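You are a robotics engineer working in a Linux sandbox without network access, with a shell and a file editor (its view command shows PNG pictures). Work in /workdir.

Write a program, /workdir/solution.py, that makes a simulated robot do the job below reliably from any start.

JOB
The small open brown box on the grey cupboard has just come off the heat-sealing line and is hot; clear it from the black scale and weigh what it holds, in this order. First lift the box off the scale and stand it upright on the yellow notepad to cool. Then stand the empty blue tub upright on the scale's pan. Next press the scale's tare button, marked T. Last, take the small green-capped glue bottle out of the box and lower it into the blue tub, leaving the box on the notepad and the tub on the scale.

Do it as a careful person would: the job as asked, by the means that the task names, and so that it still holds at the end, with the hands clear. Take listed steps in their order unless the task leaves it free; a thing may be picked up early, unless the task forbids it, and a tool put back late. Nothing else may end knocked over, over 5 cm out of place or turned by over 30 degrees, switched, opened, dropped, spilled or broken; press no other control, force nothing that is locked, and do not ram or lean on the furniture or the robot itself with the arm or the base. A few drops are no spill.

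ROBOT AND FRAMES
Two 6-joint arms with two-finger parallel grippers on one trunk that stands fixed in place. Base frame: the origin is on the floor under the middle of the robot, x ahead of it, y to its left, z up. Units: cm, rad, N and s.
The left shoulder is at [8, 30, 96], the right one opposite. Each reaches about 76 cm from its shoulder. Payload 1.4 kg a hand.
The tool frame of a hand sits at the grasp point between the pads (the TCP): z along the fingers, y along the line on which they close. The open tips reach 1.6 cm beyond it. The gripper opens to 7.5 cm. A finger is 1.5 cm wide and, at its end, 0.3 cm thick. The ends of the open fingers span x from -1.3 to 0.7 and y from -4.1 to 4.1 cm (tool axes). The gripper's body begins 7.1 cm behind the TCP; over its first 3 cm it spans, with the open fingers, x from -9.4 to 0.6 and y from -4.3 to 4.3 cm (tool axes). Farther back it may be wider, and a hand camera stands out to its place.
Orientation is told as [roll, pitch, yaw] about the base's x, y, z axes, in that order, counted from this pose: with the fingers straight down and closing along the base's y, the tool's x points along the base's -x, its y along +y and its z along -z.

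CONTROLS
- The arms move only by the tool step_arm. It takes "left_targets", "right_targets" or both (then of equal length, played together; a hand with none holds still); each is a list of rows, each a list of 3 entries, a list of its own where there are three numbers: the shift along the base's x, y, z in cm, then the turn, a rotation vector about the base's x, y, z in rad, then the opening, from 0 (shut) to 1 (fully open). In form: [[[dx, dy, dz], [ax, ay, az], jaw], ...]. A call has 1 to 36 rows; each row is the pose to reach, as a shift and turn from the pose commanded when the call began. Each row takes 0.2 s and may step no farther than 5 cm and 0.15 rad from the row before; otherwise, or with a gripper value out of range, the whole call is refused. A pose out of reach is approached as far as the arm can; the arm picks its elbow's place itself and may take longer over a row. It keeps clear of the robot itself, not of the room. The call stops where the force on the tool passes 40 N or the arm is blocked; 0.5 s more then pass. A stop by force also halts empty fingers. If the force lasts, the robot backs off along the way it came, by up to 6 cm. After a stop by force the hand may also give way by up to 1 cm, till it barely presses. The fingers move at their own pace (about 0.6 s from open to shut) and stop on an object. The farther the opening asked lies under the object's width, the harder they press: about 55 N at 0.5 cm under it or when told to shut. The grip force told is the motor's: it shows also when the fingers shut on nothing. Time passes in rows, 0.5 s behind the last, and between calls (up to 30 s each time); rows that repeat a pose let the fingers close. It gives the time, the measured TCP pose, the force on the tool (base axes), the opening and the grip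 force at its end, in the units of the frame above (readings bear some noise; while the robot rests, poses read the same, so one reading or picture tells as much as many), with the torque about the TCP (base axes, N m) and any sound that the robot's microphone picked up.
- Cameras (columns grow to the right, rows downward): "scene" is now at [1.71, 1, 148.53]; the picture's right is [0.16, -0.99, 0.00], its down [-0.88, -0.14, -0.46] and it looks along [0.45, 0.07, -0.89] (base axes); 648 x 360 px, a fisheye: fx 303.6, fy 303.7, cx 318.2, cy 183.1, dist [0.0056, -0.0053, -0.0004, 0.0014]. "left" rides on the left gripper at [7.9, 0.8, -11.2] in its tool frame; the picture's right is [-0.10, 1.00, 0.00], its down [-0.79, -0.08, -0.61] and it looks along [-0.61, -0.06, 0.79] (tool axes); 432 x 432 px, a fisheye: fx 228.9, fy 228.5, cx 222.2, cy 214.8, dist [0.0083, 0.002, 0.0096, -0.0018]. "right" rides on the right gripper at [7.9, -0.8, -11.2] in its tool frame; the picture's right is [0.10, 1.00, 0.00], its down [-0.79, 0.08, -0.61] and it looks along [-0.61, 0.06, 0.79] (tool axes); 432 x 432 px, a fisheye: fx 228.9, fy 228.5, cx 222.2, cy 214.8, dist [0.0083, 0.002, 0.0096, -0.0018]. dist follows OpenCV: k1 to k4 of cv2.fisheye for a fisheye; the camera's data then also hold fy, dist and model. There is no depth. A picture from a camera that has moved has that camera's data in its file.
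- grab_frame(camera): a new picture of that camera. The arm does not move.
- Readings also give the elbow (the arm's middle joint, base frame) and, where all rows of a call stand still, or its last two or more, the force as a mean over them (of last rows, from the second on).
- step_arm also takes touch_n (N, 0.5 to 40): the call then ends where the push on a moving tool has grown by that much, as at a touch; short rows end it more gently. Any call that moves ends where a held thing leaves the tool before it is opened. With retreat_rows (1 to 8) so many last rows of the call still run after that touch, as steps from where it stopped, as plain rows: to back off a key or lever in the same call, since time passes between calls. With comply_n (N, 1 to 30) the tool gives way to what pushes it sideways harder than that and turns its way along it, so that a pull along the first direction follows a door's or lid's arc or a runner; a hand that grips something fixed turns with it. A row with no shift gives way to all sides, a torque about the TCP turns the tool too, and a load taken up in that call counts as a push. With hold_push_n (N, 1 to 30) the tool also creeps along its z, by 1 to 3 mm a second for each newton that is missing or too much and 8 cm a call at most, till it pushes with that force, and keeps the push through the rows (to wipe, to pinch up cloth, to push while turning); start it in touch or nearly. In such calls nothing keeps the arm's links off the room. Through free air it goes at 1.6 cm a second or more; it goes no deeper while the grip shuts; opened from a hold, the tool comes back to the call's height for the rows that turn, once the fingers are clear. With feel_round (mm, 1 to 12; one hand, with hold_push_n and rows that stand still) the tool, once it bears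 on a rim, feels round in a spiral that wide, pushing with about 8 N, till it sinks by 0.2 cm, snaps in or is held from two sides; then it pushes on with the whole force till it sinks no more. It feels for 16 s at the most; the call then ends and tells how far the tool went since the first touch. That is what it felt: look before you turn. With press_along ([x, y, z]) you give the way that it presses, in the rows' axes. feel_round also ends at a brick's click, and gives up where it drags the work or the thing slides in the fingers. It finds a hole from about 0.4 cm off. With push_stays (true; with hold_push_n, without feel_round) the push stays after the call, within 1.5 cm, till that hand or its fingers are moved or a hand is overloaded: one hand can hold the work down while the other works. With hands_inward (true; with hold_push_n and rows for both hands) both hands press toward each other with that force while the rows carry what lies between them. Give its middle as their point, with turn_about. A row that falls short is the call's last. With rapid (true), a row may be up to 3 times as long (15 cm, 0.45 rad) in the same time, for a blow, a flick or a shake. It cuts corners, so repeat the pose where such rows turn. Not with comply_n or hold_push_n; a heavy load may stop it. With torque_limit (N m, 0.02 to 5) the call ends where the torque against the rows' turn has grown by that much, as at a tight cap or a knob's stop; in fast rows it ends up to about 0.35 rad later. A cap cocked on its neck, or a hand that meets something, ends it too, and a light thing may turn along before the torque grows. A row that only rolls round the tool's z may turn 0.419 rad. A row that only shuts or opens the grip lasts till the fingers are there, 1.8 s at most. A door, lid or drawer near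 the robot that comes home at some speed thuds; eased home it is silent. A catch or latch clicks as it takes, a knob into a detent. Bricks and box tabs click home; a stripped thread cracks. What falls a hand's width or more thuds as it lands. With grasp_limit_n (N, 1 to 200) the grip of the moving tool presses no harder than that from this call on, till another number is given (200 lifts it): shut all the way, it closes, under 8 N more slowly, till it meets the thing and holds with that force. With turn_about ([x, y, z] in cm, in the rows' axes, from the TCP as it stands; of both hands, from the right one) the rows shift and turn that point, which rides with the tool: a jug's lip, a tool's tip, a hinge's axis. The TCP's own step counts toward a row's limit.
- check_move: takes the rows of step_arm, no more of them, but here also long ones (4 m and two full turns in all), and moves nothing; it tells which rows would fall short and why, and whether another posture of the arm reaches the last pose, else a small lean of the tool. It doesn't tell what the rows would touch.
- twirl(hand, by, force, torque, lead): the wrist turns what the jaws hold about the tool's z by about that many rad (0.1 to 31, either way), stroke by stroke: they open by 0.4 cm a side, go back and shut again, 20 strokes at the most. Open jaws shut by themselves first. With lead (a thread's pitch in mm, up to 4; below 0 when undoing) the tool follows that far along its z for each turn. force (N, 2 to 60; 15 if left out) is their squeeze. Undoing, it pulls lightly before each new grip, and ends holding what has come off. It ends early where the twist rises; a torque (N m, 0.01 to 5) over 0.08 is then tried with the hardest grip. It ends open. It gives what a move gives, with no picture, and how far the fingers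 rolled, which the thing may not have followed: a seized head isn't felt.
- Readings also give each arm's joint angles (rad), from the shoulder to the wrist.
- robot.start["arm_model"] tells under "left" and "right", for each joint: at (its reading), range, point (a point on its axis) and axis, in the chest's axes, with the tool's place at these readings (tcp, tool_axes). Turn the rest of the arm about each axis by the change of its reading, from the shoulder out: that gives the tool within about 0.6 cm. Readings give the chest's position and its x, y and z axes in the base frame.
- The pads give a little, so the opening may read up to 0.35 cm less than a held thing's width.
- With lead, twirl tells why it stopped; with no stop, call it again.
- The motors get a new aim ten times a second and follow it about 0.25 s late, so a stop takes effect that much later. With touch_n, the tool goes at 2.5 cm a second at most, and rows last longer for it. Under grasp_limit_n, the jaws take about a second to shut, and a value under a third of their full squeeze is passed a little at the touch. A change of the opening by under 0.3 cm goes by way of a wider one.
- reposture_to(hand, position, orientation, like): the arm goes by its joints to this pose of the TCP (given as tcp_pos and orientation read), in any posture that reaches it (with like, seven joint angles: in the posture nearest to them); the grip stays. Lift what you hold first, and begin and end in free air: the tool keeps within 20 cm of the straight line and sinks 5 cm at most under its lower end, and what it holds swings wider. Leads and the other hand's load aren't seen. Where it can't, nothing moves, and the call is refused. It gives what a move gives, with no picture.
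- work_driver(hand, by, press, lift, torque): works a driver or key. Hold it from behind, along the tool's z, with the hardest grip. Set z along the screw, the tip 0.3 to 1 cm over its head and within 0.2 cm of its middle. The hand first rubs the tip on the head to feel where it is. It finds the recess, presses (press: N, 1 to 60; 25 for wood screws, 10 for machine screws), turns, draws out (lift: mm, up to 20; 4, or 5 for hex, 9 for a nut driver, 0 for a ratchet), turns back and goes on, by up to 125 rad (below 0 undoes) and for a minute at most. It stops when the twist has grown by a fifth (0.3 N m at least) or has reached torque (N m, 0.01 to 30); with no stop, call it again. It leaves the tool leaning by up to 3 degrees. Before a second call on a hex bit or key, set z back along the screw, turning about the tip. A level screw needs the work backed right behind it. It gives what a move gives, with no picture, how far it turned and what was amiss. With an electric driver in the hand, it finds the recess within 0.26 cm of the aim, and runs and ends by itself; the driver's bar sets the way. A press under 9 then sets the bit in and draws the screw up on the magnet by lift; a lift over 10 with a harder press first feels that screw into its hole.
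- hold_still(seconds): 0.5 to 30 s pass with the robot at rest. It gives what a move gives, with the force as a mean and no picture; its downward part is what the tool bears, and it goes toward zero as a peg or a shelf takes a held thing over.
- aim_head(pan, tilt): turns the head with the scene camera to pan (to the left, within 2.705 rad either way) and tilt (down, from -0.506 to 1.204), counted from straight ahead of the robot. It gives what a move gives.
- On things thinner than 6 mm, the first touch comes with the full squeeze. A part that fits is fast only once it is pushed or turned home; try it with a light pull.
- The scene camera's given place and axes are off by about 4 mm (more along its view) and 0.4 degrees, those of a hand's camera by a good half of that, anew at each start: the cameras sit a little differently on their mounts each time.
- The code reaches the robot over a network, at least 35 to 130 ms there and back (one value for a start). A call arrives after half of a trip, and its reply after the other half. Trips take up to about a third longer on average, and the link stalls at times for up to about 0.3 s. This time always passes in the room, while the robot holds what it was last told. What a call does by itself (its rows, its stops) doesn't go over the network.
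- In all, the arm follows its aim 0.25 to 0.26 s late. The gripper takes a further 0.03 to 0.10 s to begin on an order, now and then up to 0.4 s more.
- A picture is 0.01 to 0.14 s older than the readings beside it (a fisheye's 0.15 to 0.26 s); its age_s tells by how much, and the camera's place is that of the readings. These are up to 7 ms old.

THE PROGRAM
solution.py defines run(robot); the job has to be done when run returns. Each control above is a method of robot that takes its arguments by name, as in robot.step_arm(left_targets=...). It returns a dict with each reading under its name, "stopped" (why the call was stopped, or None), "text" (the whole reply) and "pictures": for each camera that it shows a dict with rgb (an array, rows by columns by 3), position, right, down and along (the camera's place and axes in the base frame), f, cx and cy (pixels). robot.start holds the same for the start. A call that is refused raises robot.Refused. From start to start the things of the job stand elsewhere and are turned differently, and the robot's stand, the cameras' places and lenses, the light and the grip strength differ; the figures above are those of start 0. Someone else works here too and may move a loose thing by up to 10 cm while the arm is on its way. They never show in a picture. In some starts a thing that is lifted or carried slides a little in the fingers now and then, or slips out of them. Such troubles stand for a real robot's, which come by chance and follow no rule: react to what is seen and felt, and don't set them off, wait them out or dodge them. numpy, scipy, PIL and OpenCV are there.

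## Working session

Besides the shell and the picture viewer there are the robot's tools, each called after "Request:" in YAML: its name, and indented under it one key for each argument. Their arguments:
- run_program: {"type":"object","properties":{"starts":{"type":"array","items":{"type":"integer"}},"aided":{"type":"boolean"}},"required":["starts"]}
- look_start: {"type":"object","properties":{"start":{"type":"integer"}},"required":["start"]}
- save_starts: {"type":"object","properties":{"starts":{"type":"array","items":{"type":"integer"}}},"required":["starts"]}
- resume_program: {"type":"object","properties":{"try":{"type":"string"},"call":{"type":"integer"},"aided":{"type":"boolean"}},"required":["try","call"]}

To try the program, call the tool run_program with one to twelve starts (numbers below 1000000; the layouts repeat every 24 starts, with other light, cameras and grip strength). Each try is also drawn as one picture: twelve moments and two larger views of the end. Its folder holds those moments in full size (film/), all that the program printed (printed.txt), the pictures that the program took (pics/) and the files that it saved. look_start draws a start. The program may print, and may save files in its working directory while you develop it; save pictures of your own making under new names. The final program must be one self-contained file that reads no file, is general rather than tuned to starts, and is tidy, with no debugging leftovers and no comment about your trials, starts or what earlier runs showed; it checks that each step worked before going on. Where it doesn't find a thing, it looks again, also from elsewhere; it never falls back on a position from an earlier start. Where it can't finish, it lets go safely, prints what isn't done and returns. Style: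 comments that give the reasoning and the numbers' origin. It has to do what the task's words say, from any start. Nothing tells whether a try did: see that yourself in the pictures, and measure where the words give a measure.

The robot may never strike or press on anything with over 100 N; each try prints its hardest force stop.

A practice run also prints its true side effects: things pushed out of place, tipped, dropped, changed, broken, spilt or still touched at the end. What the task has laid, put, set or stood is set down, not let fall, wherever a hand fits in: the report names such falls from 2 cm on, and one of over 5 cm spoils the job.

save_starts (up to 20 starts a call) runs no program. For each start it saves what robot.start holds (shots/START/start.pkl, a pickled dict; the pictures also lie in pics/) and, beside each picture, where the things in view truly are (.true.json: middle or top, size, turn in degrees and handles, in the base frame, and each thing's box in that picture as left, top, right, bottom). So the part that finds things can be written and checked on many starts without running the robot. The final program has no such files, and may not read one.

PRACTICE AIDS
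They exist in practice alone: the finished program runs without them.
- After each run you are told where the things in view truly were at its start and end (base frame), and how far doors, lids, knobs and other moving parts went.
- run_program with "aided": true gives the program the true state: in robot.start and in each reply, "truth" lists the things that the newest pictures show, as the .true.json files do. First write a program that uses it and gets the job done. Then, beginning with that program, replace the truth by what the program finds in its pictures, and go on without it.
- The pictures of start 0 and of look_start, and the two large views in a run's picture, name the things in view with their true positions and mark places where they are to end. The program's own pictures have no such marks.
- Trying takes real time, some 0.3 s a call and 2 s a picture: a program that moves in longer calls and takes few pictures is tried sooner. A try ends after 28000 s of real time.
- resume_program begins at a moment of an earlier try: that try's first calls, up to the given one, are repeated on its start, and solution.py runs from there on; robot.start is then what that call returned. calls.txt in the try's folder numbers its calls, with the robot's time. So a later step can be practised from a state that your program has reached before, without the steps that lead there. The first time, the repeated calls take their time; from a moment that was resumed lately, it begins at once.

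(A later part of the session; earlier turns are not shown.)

```bash
cd /workdir && cat src/e_plan.py
```

```text
# ------------------------------------------------------------------ planning
# A world is a dict of the things' poses. A grip is the tool's pose in the thing's frame.

ROOM = 0.4                  # least planned distance of the hand from anything; looks are good to 0.2
RELAY_PRICE = 5.0           # setting a thing down on the way, against the prices of strain
Grips = namedtuple("Grips", "poses gaps prices")
Move = namedtuple("Move", "price arm grip gap goal")


def clearance(world, points, skip=()):
    """Least distance of each set of points from the cupboard's top and the things."""
    least = points[..., 2].min(-1) - TABLE
    for name, at in world.items():
        if name not in skip:
            least = np.minimum(least, gap_to(name, put(inv(at), points)).min(-1))
    return least


def margin_on(support, support_at, name, at):
    """How far a thing's foot stays inside the notepad or the scale's pan."""
    feet = put(inv(support_at) @ at, FEET[name])
    if support == "scale":
        return -outside(feet - [PAN_MIDDLE, 0, 0], PAN_SIZE).max(-1)
    return -outside(feet, PAD_SIZE[:2]).max(-1)


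def holder_of(world, at):
    """The container that the point of a thing's middle lies in, if any."""
    middle = put(at, np.array([[0, 0, BOTTLE_HEIGHT / 2]]))
    for name in CONTAINERS.keys() & world.keys():
        c, local = CONTAINERS[name], put(inv(world[name]), middle)[0]
        if outside(local, c.rim) < 0 and -0.5 < local[2] < c.height:
            return name
    return None


def wall_grips(name):
    """Pinches of a container's wall from above, the fingers leaning along the wall.

    Box and tub are wider than the jaws. The flatter the fingers lie, the farther the arm reaches,
    but the less deep the inner one gets behind the wall that it has to pass over.
    """
    c, found = CONTAINERS[name], []
    points = np.vstack([hand_points(c.pinch), hand_points(c.wall + 2 * ROOM + 0.1)])
    for axis in (0, 1):
        slant = np.arctan((c.rim[axis] - c.foot[axis]) / 2 / c.height)
        for out in (np.eye(3)[axis], -np.eye(3)[axis]):
            up = UP * np.cos(slant) + out * np.sin(slant)
            rim = out * (c.rim[axis] - c.wall) / 2 + UP * c.height
            for ahead in (np.cross(out, UP), np.cross(UP, out)):
                for pitch in rad(np.arange(40, 73, 4)):
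                    z = ahead * np.sin(pitch) - up * np.cos(pitch)
                    x = -ahead * np.cos(pitch) - up * np.sin(pitch)
                    for along in np.arange(0.5, 2.2 - c.rim[1 - axis] / 2, -1.0):
                        depths = np.arange(2.0, 0.5, -0.2)
                        grips = pose(rim + ahead * along - up * depths[:, None], np.array([x, np.cross(z, x), z]).T)
                        free = gap_to(name, put(grips, points)).min(-1) > ROOM
                        if free.any():
                            k = np.argmax(free)
                            lever = np.hypot(along, c.rim[axis] / 2)
                            found.append((grips[k], c.pinch, 0.9 * (2.0 - depths[k]) ** 2 + 0.15 * lever))
    return Grips(*map(np.array, zip(*found)))


def cap_grips(world):
    """Grips of the standing bottle's cap, each with the bite and opening that leave most room."""
    pitch, yaw = [a.ravel() for a in np.meshgrid(rad(np.arange(44, 73, 4)), rad(np.arange(0, 360, 10)))]
    axes = leaning(pitch, yaw)
    axes = axes[(axes[:, :, 2] @ world["bottle"][:3, :3].T)[:, 0] > -0.05]
    best = Grips(np.zeros((len(axes), 4, 4)), np.zeros(len(axes)), np.full(len(axes), np.inf))
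    for bite in (1.9, 1.6, 1.3, 1.05):
        # The fingers' lower edge crosses the cap's axis that far down, 1 cm short of the tips.
        grips = pose(UP * (BOTTLE_HEIGHT - bite) - axes @ [0.7, 0, 0.5], axes)
        for gap in (3.4, 3.8, 4.2, 5.0):
            room = clearance(world, put(world["bottle"] @ grips, hand_points(gap)), ("bottle",))
            room = np.minimum(room, (gap - CAP_WIDTH) / 2)
            prices = np.where(room > 0.15, 4 * np.maximum(0.9 - room, 0) ** 2 + 3 * (1.9 - bite) ** 2, np.inf)
            better = prices < best.prices
            best.poses[better], best.gaps[better], best.prices[better] = grips[better], gap, prices[better]
    return only(best, np.isfinite(best.prices))


def only(grips, which):
    return Grips(*(part[which] for part in grips))


WALL_GRIPS = {name: wall_grips(name) for name in CONTAINERS}


def free_grips(world, name):
    """The grips of a thing for which its surroundings leave room."""
    if name == "bottle":
        return cap_grips(world)
    grips = WALL_GRIPS[name]
    room = clearance(world, put(world[name] @ grips.poses, hand_points(CONTAINERS[name].pinch)), (name,))
    return only(grips._replace(prices=grips.prices + 2 * np.maximum(0.9 - room, 0)), room > ROOM)


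def way_out(arm, at, grips, holder=None, share=1.0):
    """Tool poses with the thing lifted that share of the way free of where it stands.

    holder is (name, pose) of the container that it stands in. Rising costs reach, so the bottle is
    also drawn back as far as the walls allow and, if that is not enough, tipped toward the arm.
    """
    if holder is None:
        return shifted(at @ grips, 2.0 * share * UP)
    c, frame = CONTAINERS[holder[0]], holder[1]
    foot, tools = (inv(frame) @ at)[..., :3, 3], inv(frame) @ at @ grips
    back = -unit(tools[..., :3, 2] * [1, 1, 0])
    room = c.foot / 2 - c.wall - BOTTLE_WIDTH / 2 - 1.2 - foot[..., :2] * np.sign(back[..., :2])
    way = np.clip((room / np.maximum(np.abs(back[..., :2]), 1e-6)).min(-1), 0, 3.2)
    shift = back * way[..., None] + UP * (c.height + 1.4 - foot[..., 2:])
    # Each degree of tipping shortens the span by about 0.45 cm.
    tip = rad(np.clip((arm.posture(frame @ shifted(tools, shift))[0] - 48.5) / 0.45, 0, 26))
    pivot = (foot + share * shift) * [1, 1, 0] + UP * c.height
    axes = turn(np.cross(UP, back) * share * tip[..., None])
    return frame @ pose(pivot, axes) @ shifted(tools, share * shift - pivot)


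def visit_prices(arm, places, grips, holder=None):
    """[place, grip]: the strain of standing a thing there, or of taking it from there."""
    at = places[:, None]
    if holder:
        holder = (holder[0], np.broadcast_to(holder[1], places.shape)[:, None])
    return np.maximum(arm.strain(at @ grips), arm.strain(way_out(arm, at, grips, holder)))


def spread_over(at, xs, ys, z, yaws):
    x, y, yaw = [a.ravel() for a in np.meshgrid(xs, ys, yaws)]
    return standing(*at[:3, 3], yaw_of(at)) @ standing(x, y, z, yaw)


TURNS = rad(np.arange(0, 360, 10))
HALF_TURN = standing(0, 0, 0, np.pi)


def in_tub(tub):
    """Places for the bottle along the tub's middle line, and their prices."""
    places = spread_over(tub, [0, -1.4, 1.4, -2.7, 2.7], [0], TUB.floor, TURNS)
    return places, 0.12 * norm(places[:, :2, 3] - tub[:2, 3], axis=1) ** 2


def on_pan(scale):
    return spread_over(scale, [PAN_MIDDLE], [0], SCALE_SIZE[2], TURNS[:18])


def on_pad(pad, least):
    """Places for the box on the notepad, with their margins to its edge."""
    places = spread_over(pad, np.arange(-12, 12.1, 1.2), np.arange(-7.2, 7.3, 1.2), PAD_SIZE[2], TURNS[:18])
    margins = margin_on("pad", pad, "box", places)
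    return places[margins > least], margins[margins > least]


def bottle_prices(arms, world, boxes, tubs):
    """[box, tub]: what the bottle's move would cost with box and tub standing so."""
    inside = inv(world["box"]) @ world["bottle"]
    if holder_of(world, world["bottle"]) != "box" or lean_of(inside) > rad(8):
        return np.zeros((len(boxes), len(tubs)))
    # The grips face along the box's +x, so each box is looked at from its nearer end.
    box = standing(0, 0, TABLE)
    grips = cap_grips({"box": box, "bottle": box @ pose([0, 0, BOX.floor])})
    boxes = np.where(boxes[:, :1, :1] < 0, boxes @ HALF_TURN, boxes)
    best, take, give = np.inf, np.inf, np.inf
    for arm in arms:
        taking = grips.prices + visit_prices(arm, shifted(boxes, BOX.floor * UP), grips.poses, ("box", boxes))
        giving = np.array([(visit_prices(arm, places, grips.poses, ("tub", tub)) + prices[:, None]).min(0)
                           for tub in tubs for places, prices in [in_tub(tub)]])
        best = np.minimum(best, (taking[:, None] + giving[None]).min(2))
        take, give = np.minimum(take, taking.min(1)), np.minimum(give, giving.min(1))
    return np.minimum(best, take[:, None] + np.minimum(give, 5.0) + RELAY_PRICE)


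def goals_for(arms, world, name):
    """Where a thing may end, with prices that take the later steps into account."""
    if name == "bottle":
        return in_tub(world["tub"])
    if name == "tub":
        places = on_pan(world["scale"])
        prices = np.minimum(bottle_prices(arms, world, world["box"][None], places)[0], 20)
    else:
        places, margins = on_pad(world["pad"], 1.0)
        prices = (0.25 * np.maximum(4.0 - margins, 0) ** 2
                  + 0.1 * norm(places[:, :2, 3] - world["pad"][:2, 3], axis=1)
                  + np.minimum(bottle_prices(arms, world, places, on_pan(world["scale"])[::3]).min(1), 30))
    return np.vstack([places, places @ HALF_TURN]), np.tile(prices, 2)


def bare_spots(world, name, yaws, room):
    """Places on the cupboard between scale and notepad, well back from its front edge."""
    scale, pad = world["scale"][:3, 3], world["pad"][:3, 3]
    xs, ys = scale[0] + np.arange(-8, 12, 2.0), np.arange(min(pad[1], scale[1]) - 6, max(pad[1], scale[1]) + 16, 2.0)
    places = spread_over(standing(0, 0, TABLE), xs, ys, 0, yaws)
    feet = put(places, FEET[name]) + 0.3 * UP
    free = np.all([gap_to(other, put(inv(at), feet * [1, 1, 0] + UP * at[2, 3])).min(-1) > room
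                   for other, at in world.items() if other not in (name, "bottle")], axis=0)
    return places[free & (feet[..., 0].min(1) > scale[0] - SCALE_SIZE[0] / 2)]


def relays_for(arms, world, name, goals):
    """Places where a thing can wait for a new grip, priced by the move that is left from there."""
    if name == "bottle":
        on_paper = spread_over(world["pad"], np.arange(-12, 12.1, 2.0), np.arange(-8, 8.1, 2.0), PAD_SIZE[2], [0])
        places = np.vstack([bare_spots(world, name, [0], 2.5), pose(on_paper[:, :3, 3])])
        others = {other: world[other] for other in CONTAINERS}
        room = clearance(others, put(shifted(places, 6 * UP), FEET[name]))
        # Should it topple, it had better not do so near the cupboard's front edge.
        front = np.maximum(world["scale"][0, 3] - 3 - places[:, 0, 3], 0)
        keep = (room > 4) & (front < 7)
        places, extra = places[keep], (0.25 * np.maximum(7 - room, 0) + 0.15 * front)[keep]
        grips, holder = cap_grips({"bottle": standing(0, 0, TABLE)}), ("tub", world["tub"])
    else:
        places = bare_spots(world, name, TURNS[:18], 1.5)
        extra = np.full(len(places), 2.0)
        if name == "box":
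            # A hot box waits where it is anyway, or on the paper, rather than on the bare top.
            turned = spread_over(world["scale"], PAN_MIDDLE + np.array([-1.0, 0]), [-1.5, 0, 1.5], SCALE_SIZE[2], TURNS[:18])
            turned = turned[margin_on("scale", world["scale"], name, turned) > -1.0]
            on_paper, margins = on_pad(world["pad"], -2.0)
            places = np.vstack([places, turned, on_paper])
            extra = np.r_[extra + 2, np.zeros(len(turned)), 0.3 * np.maximum(1.5 - margins, 0) ** 2]
        grips, holder = only(WALL_GRIPS[name], WALL_GRIPS[name].prices < 2.0), None
    onward = np.full(len(places), np.inf)
    worth = np.argsort(goals[1])[:600]
    for arm in arms:
        rest = grips.prices + (visit_prices(arm, goals[0][worth], grips.poses, holder) + goals[1][worth, None]).min(0)
        usable = np.isfinite(rest)
        if usable.any() and len(places):
            onward = np.minimum(onward, (visit_prices(arm, places, grips.poses[usable]) + rest[usable]).min(1))
    prices = onward + extra + RELAY_PRICE
    places, prices = places[np.isfinite(prices)], prices[np.isfinite(prices)]
    yaws = TURNS if name == "bottle" else TURNS[::18]
    return (places[:, None] @ standing(0, 0, 0, yaws)).reshape(-1, 4, 4), np.repeat(prices, len(yaws))


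def holder_at(world, name, at):
    holder = holder_of(world, at) if name == "bottle" else None
    return holder and (holder, world[holder])


def free_way(arm, world, start, end, gap, load=None, skip=(), room=1.0):
    """Poses from start to end, over the lowest arch that is in reach and keeps room from everything."""
    points = hand_points(gap)[::2] if load is None else np.vstack([hand_points(gap)[::2], load])
    room = min(room, *(clearance(world, put(np.array([start, end]), points), skip) - 0.15))
    for rise in (0, 1.5, 3, 5, 8, 11, 14):
        for draw in (0.35 * rise, 0.35 * rise + 5, 0.35 * rise + 10):
            over = [shifted(at, rise * UP - draw * unit((at[:3, 3] - [6, 30 * arm.side, 0]) * [1, 1, 0]))
                    for at in (start, end)]
            path = dense([start, *over, end])
            if np.isfinite(arm.strain(path, SPAN_MOST)).all() and clearance(world, put(path, points), skip).min() > room:
                return [*over, end] if draw else [end]
    return None


def carrying_way(arm, world, name, start, grip, goal):
    """From the tool pose start to just over the goal, with the thing (and its content) in hand."""
    skip = (name, "bottle") if holder_of(world, world["bottle"]) == name else (name,)
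    load = put(inv(grip), SKINS[name])
    if clearance(world, put(goal @ grip, hand_points(4.0)), skip) < 0.2:
        return None
    return free_way(arm, world, start, way_out(arm, goal, grip, holder_at(world, name, goal)), 3.0, load, skip)


def plan_move(arms, world, name, held=None, only_arm=None):
    """The cheapest move of a thing toward its goal; held is (arm, grip) once it is in hand."""
    goals = goals_for(arms, world, name)
    start, source = world[name], holder_at(world, name, world[name])
    grips = Grips(held[1][None], np.zeros(1), np.zeros(1)) if held else free_grips(world, name)

    def best_to(places, prices, holder):
        moves = []
        for arm in [held[0]] if held else [only_arm] if only_arm else arms:
            taking = grips.prices + (0 if held else visit_prices(arm, start[None], grips.poses, source)[0])
            usable = only(grips._replace(prices=taking), np.isfinite(taking))
            if not len(usable.poses) or not len(places):
                continue
            total = usable.prices + prices[:, None] + visit_prices(arm, places, usable.poses, holder)
            for k in np.argsort(total.min(1))[:25]:
                g = np.argmin(total[k])
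                lifted = start @ usable.poses[g] if held else way_out(arm, start, usable.poses[g], source)
                if np.isfinite(total[k, g]) and carrying_way(arm, world, name, lifted, usable.poses[g], places[k]):
                    moves.append(Move(total[k, g], arm, usable.poses[g], usable.gaps[g], places[k]))
                    break
        return moves

    moves = best_to(*goals, ("tub", world["tub"]) if name == "bottle" else None)
    if min([move.price for move in moves], default=np.inf) > goals[1].min() + RELAY_PRICE:
        moves += best_to(*relays_for(arms, world, name, goals), None)
    return min(moves, key=lambda move: move.price, default=None)
```

```bash
cd /workdir && cat src/f_eyes.py
```

```text
# ------------------------------------------------------------------ finding the things

THINGS = ("scale", "pad", "box", "tub", "bottle")
HAND_UNKNOWN = [1.5] * 3 + [0.08] * 3       # the motors' readings are off by up to 2 cm and 5 degrees
HAND_KNOWN = [0.4] * 3 + [0.02] * 3         # and that error changes by so much with the posture
IN_HAND = [0.5] * 3 + [0.08] * 3


def levels_under(world, points):
    """Height of the cupboard, notepad or scale under each point."""
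    z = np.full(points.shape[:-1], TABLE)
    for name, size in (("pad", PAD_SIZE), ("scale", SCALE_SIZE)):
        if name in world:
            z[outside(put(inv(world[name]), points), size[:2]) < 0] = TABLE + size[2]
    return z


def at_rest(world, name, at):
    """A body for a thing that nobody holds: gravity settles its height and lean where it stands flat."""
    if name in ("pad", "scale"):
        return Body(standing(*at[:2, 3], TABLE, yaw_of(at)), [1, 1, 0, 0, 0, 0.1])
    holder = holder_of(world, at) if name == "bottle" else None
    levels = levels_under(world, put(at, FEET[name]))
    if holder:
        levels = np.array([world[holder][2, 3] + CONTAINERS[holder].floor])
    if np.ptp(levels) > 0 or lean_of(at) > rad(8):
        return Body(at, [1, 1, 0.5, 0.1, 0.1, 0.1])
    if name == "bottle":
        # A round thing has no yaw; its frame is laid along its container, away from the robot.
        yaw = (yaw_of(world[holder]) + np.pi / 2) % np.pi - np.pi / 2 if holder else 0.0
        return Body(standing(*at[:2, 3], levels[0], yaw), [0.5, 0.5, 0.05, 0, 0, 0])
    return Body(standing(*at[:2, 3], levels[0], yaw_of(at)), [1, 1, 0.05, 0.003, 0.003, 0.1])


def probes_of(name):
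    """Points just inside a thing's outline, which must all show its colour."""
    if name in ("pad", "scale"):
        length, width, height = PAD_SIZE if name == "pad" else SCALE_SIZE
        return block(np.linspace(-1, 1, 7) * (length / 2 - 1), np.linspace(-1, 1, 5) * (width / 2 - 1), [height])
    if name == "bottle":
        return np.vstack([disc(CAP_WIDTH - 1, BOTTLE_HEIGHT - down)[::3] for down in (0.1, 0.8)])
    c = CONTAINERS[name]
    return np.vstack([block(np.linspace(-1, 1, 5) * (size[0] / 2 - 0.8), [0.6 - size[1] / 2, size[1] / 2 - 0.6], [z])
                      for size, z in ((c.foot, 0.8), (c.foot, c.height / 2), (c.rim, c.height - 0.5))])


def colour_of(name):
    return "cap" if name == "bottle" else name


def likely_places(views, world, name, arm_screens):
    """The places all over the cupboard's top that suit a thing's colour best."""
    step = 1.0 if name == "bottle" else 2.0
    spots = block(np.arange(44, 94, step), np.arange(-48, 66, step), [0])
    yaws = np.zeros(1) if name == "bottle" else rad(np.arange(-90, 90, 15))
    z = levels_under({} if name in ("pad", "scale") else world, spots)
    places = standing(spots[:, :1], spots[:, 1:2], z[:, None], yaws).reshape(-1, 4, 4)
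    points, scores = put(places, probes_of(name)), 0
    for view in views:
        # What lies behind an arm or a container speaks neither for nor against a place.
        evidence = np.maximum(view.masks["box"], view.masks["tub"]) * (name != "bottle") - 1
        evidence[view.masks[colour_of(name)] > 0] = 1
        for solid, body, _ in arm_screens:
            corners = view.pixels(put(body.world(), solid.corners))
            if view.body.parent is None or body.parent is view.body.parent:
                cv2.fillConvexPoly(evidence, cv2.convexHull(corners.astype(np.int32)), 0)
        pixels = view.pixels(points)
        scores = scores + (view.sample(evidence, pixels) * view.shows(pixels)).mean(1)
    found = []
    while len(found) < 5 and scores.max() > 0.1:
        best = places[np.argmax(scores)]
        found.append(best)
        scores[(norm(places[:, :2, 3] - best[:2, 3], axis=1) < 2.1)
               & (np.abs(np.sin(yaw_of(places) - yaw_of(best))) < 0.3)] = 0
    return found


class Scene:
    """The pictures of one moment, and the poses of hands and things that explain them."""

    def __init__(self, arms, world, pictures, grey, held):
        self.hands = {arm.name: Body(arm.at(), arm.doubt * (arm.name in pictures)) for arm in arms}
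        self.arm_screens = [screen for arm in arms for screen in arm.screens(self.hands[arm.name])]
        self.views = []
        for camera, p in pictures.items():
            at = camera_pose(p)
            arm = next((arm for arm in arms if arm.name == camera), None)
            self.views.append(View(p, Body(arm.mount @ inv(arm.read) @ at, parent=self.hands[camera]) if arm else Body(at)))
            self.views[-1].split_colours(grey.get(camera, grey.get("scene")))
            grey[camera] = self.views[-1].grey
        self.bodies = {name: at_rest(world, name, at) for name, at in world.items()}
        self.carried = []
        if held:
            self.carried = [held.name]
            self.bodies[held.name] = Body(inv(held.grip), IN_HAND, self.hands[held.arm.name])
            if holder_of(world, world["bottle"]) == held.name:
                self.carried.append("bottle")
                inside = inv(world[held.name]) @ world["bottle"]
                self.bodies["bottle"] = Body(inside, [0.5, 0.5, 0, 0, 0, 0], self.bodies[held.name])

    def world(self):
        return {name: body.world() for name, body in self.bodies.items()}

    def screens(self):
        """Containers hide with their walls only, so that the cap shows through the opening."""
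        return self.arm_screens + [(solid, body, 0) for name, body in self.bodies.items() for solid in SCREENS[name]]

    def adjust(self, names, reaches, hands=True):
        """Fits these things; tells for each in how many points it should show, and the share that does."""
        sights = [(view, colour_of(name), self.bodies[name]) for name in names for view in self.views]
        free = [self.bodies[name] for name in names] + list(self.hands.values()) * hands
        for body in free:
            body.at = body.prior
        scores = np.array(fit(sights, free, self.screens(), reaches)).reshape(len(names), -1, 2)
        return dict(zip(names, scores))

    def search(self, name, views):
        """Looks for a thing all over the top and keeps the place where most of its outline shows."""
        world, kept, best = self.world(), self.bodies.get(name), 0
        for place in likely_places(views, world, name, self.arm_screens):
            self.bodies[name] = at_rest(world, name, place)
            self.adjust([name], (9, 6, 4, 3), hands=False)
            self.bodies[name] = at_rest(world, name, self.bodies[name].at)
            score = self.adjust([name], (4, 3), hands=False)[name]
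            if seen(score) and score[:, 0] @ (score[:, 1] - 0.5) > best:
                kept, best = self.bodies[name], score[:, 0] @ (score[:, 1] - 0.5)
        self.bodies.pop(name, None)
        if kept:
            self.bodies[name] = kept
        return best > 0

    def explain(self, reaches):
        """Fits everything and searches what is not where it was. Returns the things seen and missed."""
        for name in THINGS:
            if name not in self.bodies:
                self.search(name, self.views[:1])
        scores = self.adjust(list(self.bodies), reaches) if self.bodies else {}
        missed = [name for name in THINGS if name in scores and amiss(scores[name])]
        if missed and len(missed) < len(scores):
            self.adjust([name for name in scores if name not in missed], reaches)
        for name in missed:
            before = self.bodies[name].prior
            self.bodies[name].at = before
            if name not in self.carried and self.search(name, self.views) and name in CONTAINERS:
                self.take_along(name, before)
        if missed:
            scores = self.adjust(list(self.bodies), reaches)
        missed = [name for name in scores if amiss(scores[name])]
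        if missed and len(missed) < len(scores):
            self.adjust([name for name in scores if name not in missed], reaches)
        for name in missed:
            self.bodies[name].at = self.bodies[name].prior
        self.scores = scores
        return {name for name in scores if seen(scores[name]) and name not in missed}, set(missed)

    def take_along(self, name, before):
        """A container that was moved has most likely taken its content along."""
        world, now = self.world(), self.bodies[name].at
        if "bottle" in world and "bottle" not in self.carried and holder_of({name: before}, world["bottle"]):
            self.bodies["bottle"] = at_rest(world, "bottle", now @ inv(before) @ world["bottle"])


def seen(score):
    """score holds, for each view, the outline's points in view and the share that lie on an edge."""
    return score[:, 0].sum() >= 8 and score[:, 0] @ (score[:, 1] - 0.6) > 0


def amiss(score):
    return score[:, 0].sum() >= 12 and score[:, 0] @ (score[:, 1] - 0.45) < 0


def camera_pose(picture):
    return pose(picture["position"], np.array([picture["right"], picture["down"], picture["along"]]).T)


def mount_of(arm, picture):
    """A hand's camera sits about 2 mm off its given place; the fingertips in its picture tell how."""
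    view = View(picture, Body(inv(arm.read) @ camera_pose(picture), [0.25] * 3 + [0.004] * 3))
    light, view.masks, sights = cv2.GaussianBlur(view.rgb.mean(2), (0, 0), 0.7), {}, []
    for name, side in TIPS.items():
        column, row = view.pixels(np.array([0, side * arm.gap / 2, 1.0])).astype(int)
        around = light[row - 15:row + 15, column - 15:column + 15]
        view.masks[name] = (light < np.percentile(around, [8, 70]).mean()).astype(np.float32)
        sights.append((view, name, Body(pose([0, side * arm.gap / 2, 0]))))
    scores = fit(sights, [view.body], [], (9, 6, 4, 3, 3))
    return view.body.at @ inv(view.body.prior) if min(share for _, share in scores) > 0.7 else None
```

```bash
cd /workdir && cat src/g_job.py src/z_dev.py
```

```text
# ------------------------------------------------------------------ the job

Held = namedtuple("Held", "arm name grip")
FREE, CARRY, FINE = 1.0, 2.5, 8.0           # paces: 1 is about 15 cm a second on average
MOST_LAG = 2.4                              # friction holds the free tool up to 1.5 cm behind its aim


class Setback(Exception):
    """A step did not go as planned. The job looks again and goes on from what it sees."""


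def parked(arm):
    """Beside the head's view of the cupboard, and well before its front edge."""
    return pose([34, 44 * arm.side, 106], leaning(0.9, 0.0))


def lookout(arm, world, tool, gap):
    """A pose behind and above a grip, from which the hand's camera sees into things."""
    ahead = unit(tool[:3, 2] * [1, 1, 0])
    home = unit(([6, 30 * arm.side, 0] - tool[:3, 3]) * [1, 1, 0])
    over = max(np.arccos(-tool[2, 2]) - rad(46), 0)
    for rise, back, dip in itertools.product((8, 6.5, 5), (8, 11), (over, over / 2, 0)):
        at = nudged(tool, np.r_[rise * UP + back * unit(home - 2 * ahead), dip * np.cross(UP, ahead)])
        if np.isfinite(arm.strain(at)) and clearance(world, put(at, hand_points(gap))) > 1.5:
            return at
    return shifted(tool, 5 * UP + 9 * home)


def backed_off(world, tool, gap, room):
    """The tool drawn out of a grip, half upward and half along its fingers, till it is over all rims."""
    way = unit(UP - tool[:3, 2])
    filled = [(SHAPES[name], inv(world[name])) for name in ("box", "tub", "bottle")]
    for far in np.arange(1, 12, 0.25):
        points = put(shifted(tool, far * way), hand_points(gap))
        if min(solid.gap(put(frame, points)).min() for solid, frame in filled) > room:
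            break
    return shifted(tool, far * way)


class Job:
    def __init__(self, robot):
        self.robot, self.arms = robot, [Arm("left"), Arm("right")]
        self.world, self.grey, self.seen, self.missed = {}, {}, set(), set()
        self.held, self.tared = None, False
        for arm in self.arms:
            arm.note(robot.start)
            arm.aimed = arm.read

    # ---- moving

    def call(self, control, **arguments):
        reply = getattr(self.robot, control)(**arguments)
        for arm in self.arms:
            arm.note(reply)
        if self.held:
            self.follow()
        return reply

    def follow(self):
        """The held thing and its content go with the hand."""
        arm, name, grip = self.held
        change = arm.at() @ inv(grip) @ inv(self.world[name])
        for rider in {name} | ({"bottle"} if holder_of(self.world, self.world["bottle"]) == name else set()):
            self.world[rider] = change @ self.world[rider]

    def steer(self, arm, change, pace, **options):
        """Moves the arm's aim along a straight line, starting and ending softly."""
        # At their fastest the rows step 1.57 times their mean: 4.7 cm or 0.12 rad.
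        count = int(pace * max(norm(change[:3]) / 3.0, norm(change[3:]) / 0.075)) + 2
        parts = -(-count // 36)
        shares = (1 - np.cos(np.linspace(0, np.pi, -(-count // parts) + 1)[1:])) / 2 / parts
        rows = [[list(change[:3] * s), list(change[3:] * s), arm.jaw / FULL_GAP] for s in shares]
        for _ in range(parts):
            stopped = self.call("step_arm", **{arm.name + "_targets": rows}, **options)["stopped"]
            arm.aimed = arm.read if stopped else nudged(arm.aimed, change / parts)
            if stopped:
                raise Setback(f"the {arm.name} arm was stopped: {stopped}")

    def go(self, arm, path, pace):
        """Places are aimed at from where the tool reads, which takes out the friction's lag.

        Turns are not: chasing the sticky wrist would only throw the fingertips about.
        """
        for target in path:
            read = target @ inv(arm.error)
            self.steer(arm, np.r_[read[:3, 3] - arm.read[:3, 3], change_between(arm.aimed, read)[3:]], pace)
            self.check_free(arm)

    def check_free(self, arm):
        """The soft arm gives way long before it feels much: a touch shows as more lag than friction makes."""
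        lag = change_between(arm.read, arm.aimed)
        if norm(lag[:3]) > MOST_LAG or norm(lag[3:]) > 0.065:
            raise Setback(f"the {arm.name} hand is held up")

    def settle(self, arm, target, within=0.15):
        """Nudges the aim until the tool has come to the target's place."""
        for _ in range(5):
            off = (target @ inv(arm.error))[:3, 3] - arm.read[:3, 3]
            if norm(off * [1, 1, 0.6]) < within:
                break
            self.steer(arm, np.r_[0.8 * off, 0, 0, 0], FINE)
            self.check_free(arm)

    def creep(self, arm, target, within=0.15):
        """Goes in short steps, each aimed anew, so that friction can't take the tool off its line."""
        self.go(arm, dense([arm.at(), target], 1.3)[1:], FINE / 2)
        self.settle(arm, target, within)

    def relax(self, arm):
        """Brings the aim back to the tool, so that it neither presses nor sinks when it is let go."""
        self.steer(arm, change_between(arm.aimed, arm.read), FREE)

    def travel(self, arm, target, pace=FREE):
        path = free_way(arm, self.world, arm.at(), target, arm.jaw, room=2.0)
        if path is None:
            raise Setback(f"there is no free way for the {arm.name} hand")
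        self.go(arm, path, pace)

    def set_jaws(self, arm, gap, step=FULL_GAP):
        """Steps of under 0.3 cm would make the jaws open wider first."""
        count = max(int(abs(gap - arm.jaw) / step), 1)
        gaps = list(np.linspace(arm.jaw, gap, count + 1)[1:]) + [gap]
        arm.jaw = gap
        return self.call("step_arm", **{arm.name + "_targets": [[[0, 0, 0], [0, 0, 0], g / FULL_GAP] for g in gaps]})

    def park(self, arm):
        target = parked(arm)
        if norm(change_between(arm.at(), target)[:3]) > 4:
            path = free_way(arm, self.world, arm.at(), target, arm.jaw, room=2.0) if self.world else None
            self.go(arm, path or [target], FREE)

    # ---- looking

    def look(self, arm=None):
        """Takes the head's picture and a hand's, and corrects what is known of hand and things."""
        self.call("hold_still", seconds=0.5)            # pictures are up to 0.26 s old
        pictures = {}
        for camera in ("scene", arm.name) if arm else ("scene",):
            pictures[camera] = self.robot.grab_frame(camera=camera)["pictures"][camera]
        scene = Scene(self.arms, self.world, pictures, self.grey, self.held)
        first = arm and arm.doubt[0] > HAND_KNOWN[0]
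        self.seen, self.missed = scene.explain((30, 25, 20, 16) * bool(first) + (12, 9, 6, 4, 3, 3))
        self.world = scene.world()
        if arm and any(scene.scores[name][1, 0] * scene.scores[name][1, 1] > 25 for name in self.seen):
            arm.error, arm.doubt = inv(arm.read) @ scene.hands[arm.name].at, np.array(HAND_KNOWN)
        if self.held:
            self.held = self.held._replace(grip=inv(scene.bodies[self.held.name].at))
        self.trace(scene, arm)
        return scene

    def trace(self, scene, arm):
        pass

    def survey(self):
        """Finds all things with the arms out of the way."""
        for arm in self.arms:
            self.park(arm)
        self.look()
        if len(self.seen) < len(THINGS):
            raise Setback("not seen: " + ", ".join(set(THINGS) - self.seen))

    def learn_hand(self, arm):
        """Shows the scale to a hand's camera from a safe distance, to learn where the hand truly is."""
        mount = mount_of(arm, self.robot.grab_frame(camera=arm.name)["pictures"][arm.name])
        print("mount", mount if mount is None else change_between(np.eye(4), mount).round(3))
        arm.mount = arm.mount if mount is None else mount
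        scale = self.world["scale"][:3, 3]
        place = np.array([scale[0] - 19, scale[1] + np.clip(30 * arm.side - scale[1], -16, 16), 107])
        self.travel(arm, pose(place, leaning(rad(42), np.arctan2(*(scale - place)[1::-1]) * 0.7)))
        self.look(arm)
        self.park(arm)

    # ---- moving a thing

    def watch(self, arm, name):
        """A look on the way to a thing, which has to be still where it was."""
        before = self.world[name]
        self.look(arm)
        change = change_between(before, self.world[name])
        if name in self.missed or norm(change[:3]) > 1.5 or (name != "bottle" and abs(np.sin(change[5])) > 0.15):
            raise Setback(f"the {name} is not where it was")

    def take(self, name):
        move = plan_move(self.arms, self.world, name)
        if move is None:
            raise Setback(f"no grip of the {name} is in reach")
        arm = move.arm
        self.set_jaws(arm, move.gap)
        self.travel(arm, lookout(arm, self.world, self.world[name] @ move.grip, move.gap))
        self.watch(arm, name)
        move = plan_move(self.arms, self.world, name, only_arm=arm)
        if move is None:
            raise Setback(f"no grip of the {name} is in reach")
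        self.say(move, name)
        if abs(move.gap - arm.jaw) > 0.1:
            self.set_jaws(arm, move.gap)

        def aim(room=None):
            tool = self.world[name] @ move.grip
            return backed_off(self.world, tool, move.gap, room) if room else tool

        self.travel(arm, aim(2.2), CARRY)
        self.watch(arm, name)
        self.creep(arm, aim(0.7), 0.25)
        self.watch(arm, name)
        self.settle(arm, aim(0.6), 0.25)
        self.creep(arm, aim())
        self.watch(arm, name)
        self.settle(arm, aim(), 0.2)
        self.set_jaws(arm, 0.0, 0.45)
        self.held = Held(arm, name, inv(self.world[name]) @ arm.at())
        return move

    def say(self, move, name):
        pass

    def check_hold(self):
        arm, name, _ = self.held
        if arm.gap < (CAP_WIDTH - 0.8 if name == "bottle" else 0.08):
            self.held = None
            raise Setback(f"the {name} is not in the hand")
        self.look(arm)

    def shift(self, name):
        """Moves a thing to its goal, or to a place from which another grip gets it there."""
        move = self.take(name)
        arm, start, source = move.arm, self.world[name], holder_at(self.world, name, self.world[name])
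        shares = np.linspace(0, 1, 5)[1:] if source else [1.0]
        path = [way_out(arm, start, self.held.grip, source, share) for share in shares]
        self.go(arm, path, FINE)
        self.settle(arm, path[-1], 0.4)
        self.check_hold()
        goal = move.goal
        path = carrying_way(arm, self.world, name, arm.at(), self.held.grip, goal)
        if path is None:
            raise Setback(f"there is no free way for the {name}")
        self.go(arm, path, CARRY)
        self.check_hold()
        holder = holder_at(self.world, name, goal)
        shares = (1, 0.75, 0.5, 0.25, 0.08) if holder else (1, 0.4)
        self.go(arm, [way_out(arm, goal, self.held.grip, holder, share) for share in shares], FINE)
        self.check_hold()
        self.set_down(goal)
        self.check_hold()
        self.release(arm, max(move.gap, 3.6) if name == "bottle" else move.gap)

    def set_down(self, goal):
        """Lowers the held thing upright onto its place, until the arm's lag shows that it bears."""
        arm, name, grip = self.held
        self.go(arm, [shifted(goal, 0.6 * UP) @ grip], FINE)
        self.settle(arm, shifted(goal, 0.5 * UP) @ grip, 0.3)
        for _ in range(10):
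            height, lag = self.world[name][2, 3] - goal[2, 3], arm.read[2, 3] - arm.aimed[2, 3]
            print("   lower %.2f lag %.2f" % (height, lag))
            if height < -0.5 or lag > (1.5 if height < 0.3 else MOST_LAG):
                break
            self.steer(arm, np.r_[-0.4 * UP, 0, 0, 0], FINE)
        self.relax(arm)

    def release(self, arm, gap):
        self.held = None
        self.set_jaws(arm, gap, 0.45)
        self.creep(arm, backed_off(self.world, arm.at(), gap, 1.5), 0.6)

    # ---- the tare

    def tare(self):
        best = None
        for arm in self.arms:
            pitch, yaw = [a.ravel() for a in np.meshgrid(rad(np.arange(20, 51, 5)), rad(np.arange(-60, 61, 10)))]
            axes = leaning(pitch, yaw)
            grips = pose(BUTTON - axes @ FINGERTIP, axes)
            tools = self.world["scale"] @ grips
            room = clearance(self.world, put(tools, hand_points(0.0)), ("scale",))
            prices = arm.strain(shifted(tools, 3 * UP)) + (pitch - rad(30)) ** 2 + 0.3 * yaw ** 2 + np.maximum(3 - room, 0) ** 2
            if best is None or prices.min() < best[0]:
                best = prices.min(), arm, grips[np.argmin(prices)]
        _, arm, grip = best

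        def aim(height):
            return shifted(self.world["scale"] @ grip, height * UP)

        self.set_jaws(arm, 0.0)
        self.travel(arm, nudged(aim(7), np.r_[-3, 0, 0, 0, 0, 0]))
        self.watch(arm, "scale")
        self.go(arm, [aim(2.5)], CARRY)
        self.watch(arm, "scale")
        self.creep(arm, aim(0.3))
        self.look(arm)
        for _ in range(6):
            self.steer(arm, np.r_[-0.7 * UP, 0, 0, 0], FINE)
            print("   press", (inv(self.world["scale"]) @ arm.at() @ np.r_[FINGERTIP, 1])[:3] - BUTTON, arm.read[2, 3] - arm.aimed[2, 3])
            self.look(arm)
        self.relax(arm)
        self.go(arm, [aim(2.5), nudged(aim(7), np.r_[-3, 0, 0, 0, 0, 0])], CARRY)
        self.look(arm)
        self.tared = True

    # ---- the whole

    def next_step(self):
        world = self.world
        if margin_on("pad", world["pad"], "box", world["box"]) < 0.2:
            return "box"
        if margin_on("scale", world["scale"], "tub", world["tub"]) < -0.3:
            return "tub"
        if not self.tared:
            return "tare"
        if holder_of(world, world["bottle"]) != "tub":
            return "bottle"
        return None

    def work(self):
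        self.call("aim_head", pan=0.1, tilt=0.75)
        self.survey()
        for arm in self.arms:
            self.learn_hand(arm)
        for _ in range(12):
            try:
                self.survey()
                step = self.next_step()
                if step is None:
                    return
                self.tare() if step == "tare" else self.shift(step)
            except Setback as reason:
                print("Setback:", reason)
                for arm in self.arms:
                    if self.held and self.held.arm is arm:
                        return
                    elif norm(arm.at()[:3, 3] - parked(arm)[:3, 3]) > 4:
                        self.relax(arm)
                        self.set_jaws(arm, max(arm.jaw, 3.0))
                        self.go(arm, [shifted(backed_off(self.world, arm.at(), arm.jaw, 1.5), 2 * UP)], FINE / 2)


def run(robot):
    Job(robot).work()


# ---- development only
import pickle, traceback, time, io, contextlib


class Recorder:
    def __init__(self, robot):
        self.robot, self.start, self.Refused, self.log = robot, robot.start, robot.Refused, [("start", {}, robot.start)]
        self.truth, self.last, self.looks, self.bias = {}, robot.start, [], None

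    def __getattr__(self, name):
        def call(**arguments):
            reply = getattr(self.robot, name)(**arguments)
            self.log.append((name, arguments, reply))
            if name == "grab_frame":
                self.truth.update({t["name"]: t for t in reply.get("truth", [])})
            else:
                self.last = reply
            if reply.get("stopped"):
                print("   call", len(self.log) - 1, "stopped:", reply["stopped"])
            for key in reply:
                if "sound" in key and reply[key]:
                    print("   call", len(self.log) - 1, key, reply[key])
            return reply
        return call


TRUE_NAMES = {"box": "small open box", "tub": "blue tub", "pad": "notepad", "scale": "kitchen scale", "bottle": "lid"}
MIDDLES = {"box": 6.1, "tub": 4.4, "pad": .4, "scale": .9, "bottle": 9.9}


def trace(self, scene, arm):
    r = self.robot
    out = "#%d %s" % (len(r.log) - 1, arm.name[0] if arm else "-")
    if arm:
        hand = scene.hands[arm.name]
        c = change_between(hand.prior, hand.at)
        out += " dh%.1f/%.1f" % (norm(c[:3]), np.degrees(norm(c[3:])))
    for name in THINGS:
        if name in scene.scores:
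            t = r.truth.get(TRUE_NAMES[name])
            e = t and put(self.world[name], np.array([[0, 0, MIDDLES[name]]]))[0] - t["centre"]
            if t and name == "scale" and r.bias is None:
                r.bias = e
            e = t and e - (0 if r.bias is None else r.bias)
            score = scene.scores[name]
            if name in self.missed or getattr(self, "plan", [0])[0] == name or (t and norm(e) > 0.7) or score[:, 0] @ (score[:, 1] - .7) < -2:
                out += " %s%s[%s]" % (name[:3], "!" if name in self.missed else "" if name in self.seen else "?",
                                      ",".join("%d:%d" % (n, 100 * s) for n, s in score))
                if t:
                    out += "(%.1f %.1f %.1f%s)" % (*e, " tilt%d" % t["tilt"] if t.get("tilt") else "")
    if arm:
        out += " lag%s" % change_between(arm.aimed, arm.read)[:3].round(1)
        if getattr(self, "plan", None):
            c = change_between(self.world[self.plan[0]] @ self.plan[1].grip, arm.at())
            out += " off%s/%.0f" % (np.array([c[:3] @ unit(arm.at()[:3, 2] * [1, 1, 0]), c[:3] @ arm.at()[:3, 1], c[2]]).round(2), np.degrees(norm(c[3:])))
    if self.held:
        at = self.world[self.held.name]
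        out += " HELD z%.2f lean%.1f gap%.2f" % (at[2, 3], np.degrees(lean_of(at)), self.held.arm.gap)
    r.truth = {}
    r.looks.append((len(r.log) - 1, scene.before))
    print(out)
    if hasattr(type(r.robot), "draw"):
        r.robot.draw(self, scene, len(r.log) - 1)


def say(self, m, name):
    p = self.world[name] @ m.grip
    self.plan = name, m
    print("PLAN %s %s > %s gap %.1f pitch %.0f yaw %.0f grip %s span %.1f/%.1f price %.1f" % (
        name, m.arm.name, m.goal[:3, 3].round(1), m.gap, np.degrees(np.arccos(-p[2, 2])), np.degrees(np.arctan2(p[1, 2], p[0, 2])),
        m.grip[:3, 3].round(1), m.arm.posture(p)[0], m.arm.posture(m.goal @ m.grip)[0], m.price))


Job.trace, Job.say = trace, say
scene_init = Scene.__init__


def kept_init(self, arms, world, pictures, grey, held):
    self.before = ([dict(vars(a)) for a in arms], dict(world), list(pictures), dict(grey), held and (held.arm.name, held.name, held.grip))
    scene_init(self, arms, world, pictures, grey, held)


Scene.__init__ = kept_init
real_run = run


def run(robot):
    recorder = Recorder(robot)
    if hasattr(type(robot), "draw"):
        return real_run(recorder)
    text, began = io.StringIO(), time.time()
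    with contextlib.redirect_stdout(text):
        try:
            real_run(recorder)
        except Exception:
            print("CRASH", traceback.format_exc())
    text.write("real %.0f s, own %.0f s\n" % (time.time() - began, time.process_time()))
    open("trace.txt", "w").write(text.getvalue())
    for name, arguments, reply in recorder.log:
        reply.pop("text", None) if not reply.get("stopped") else None
    pickle.dump((recorder.log, recorder.looks), open("log.pkl", "wb"))
```

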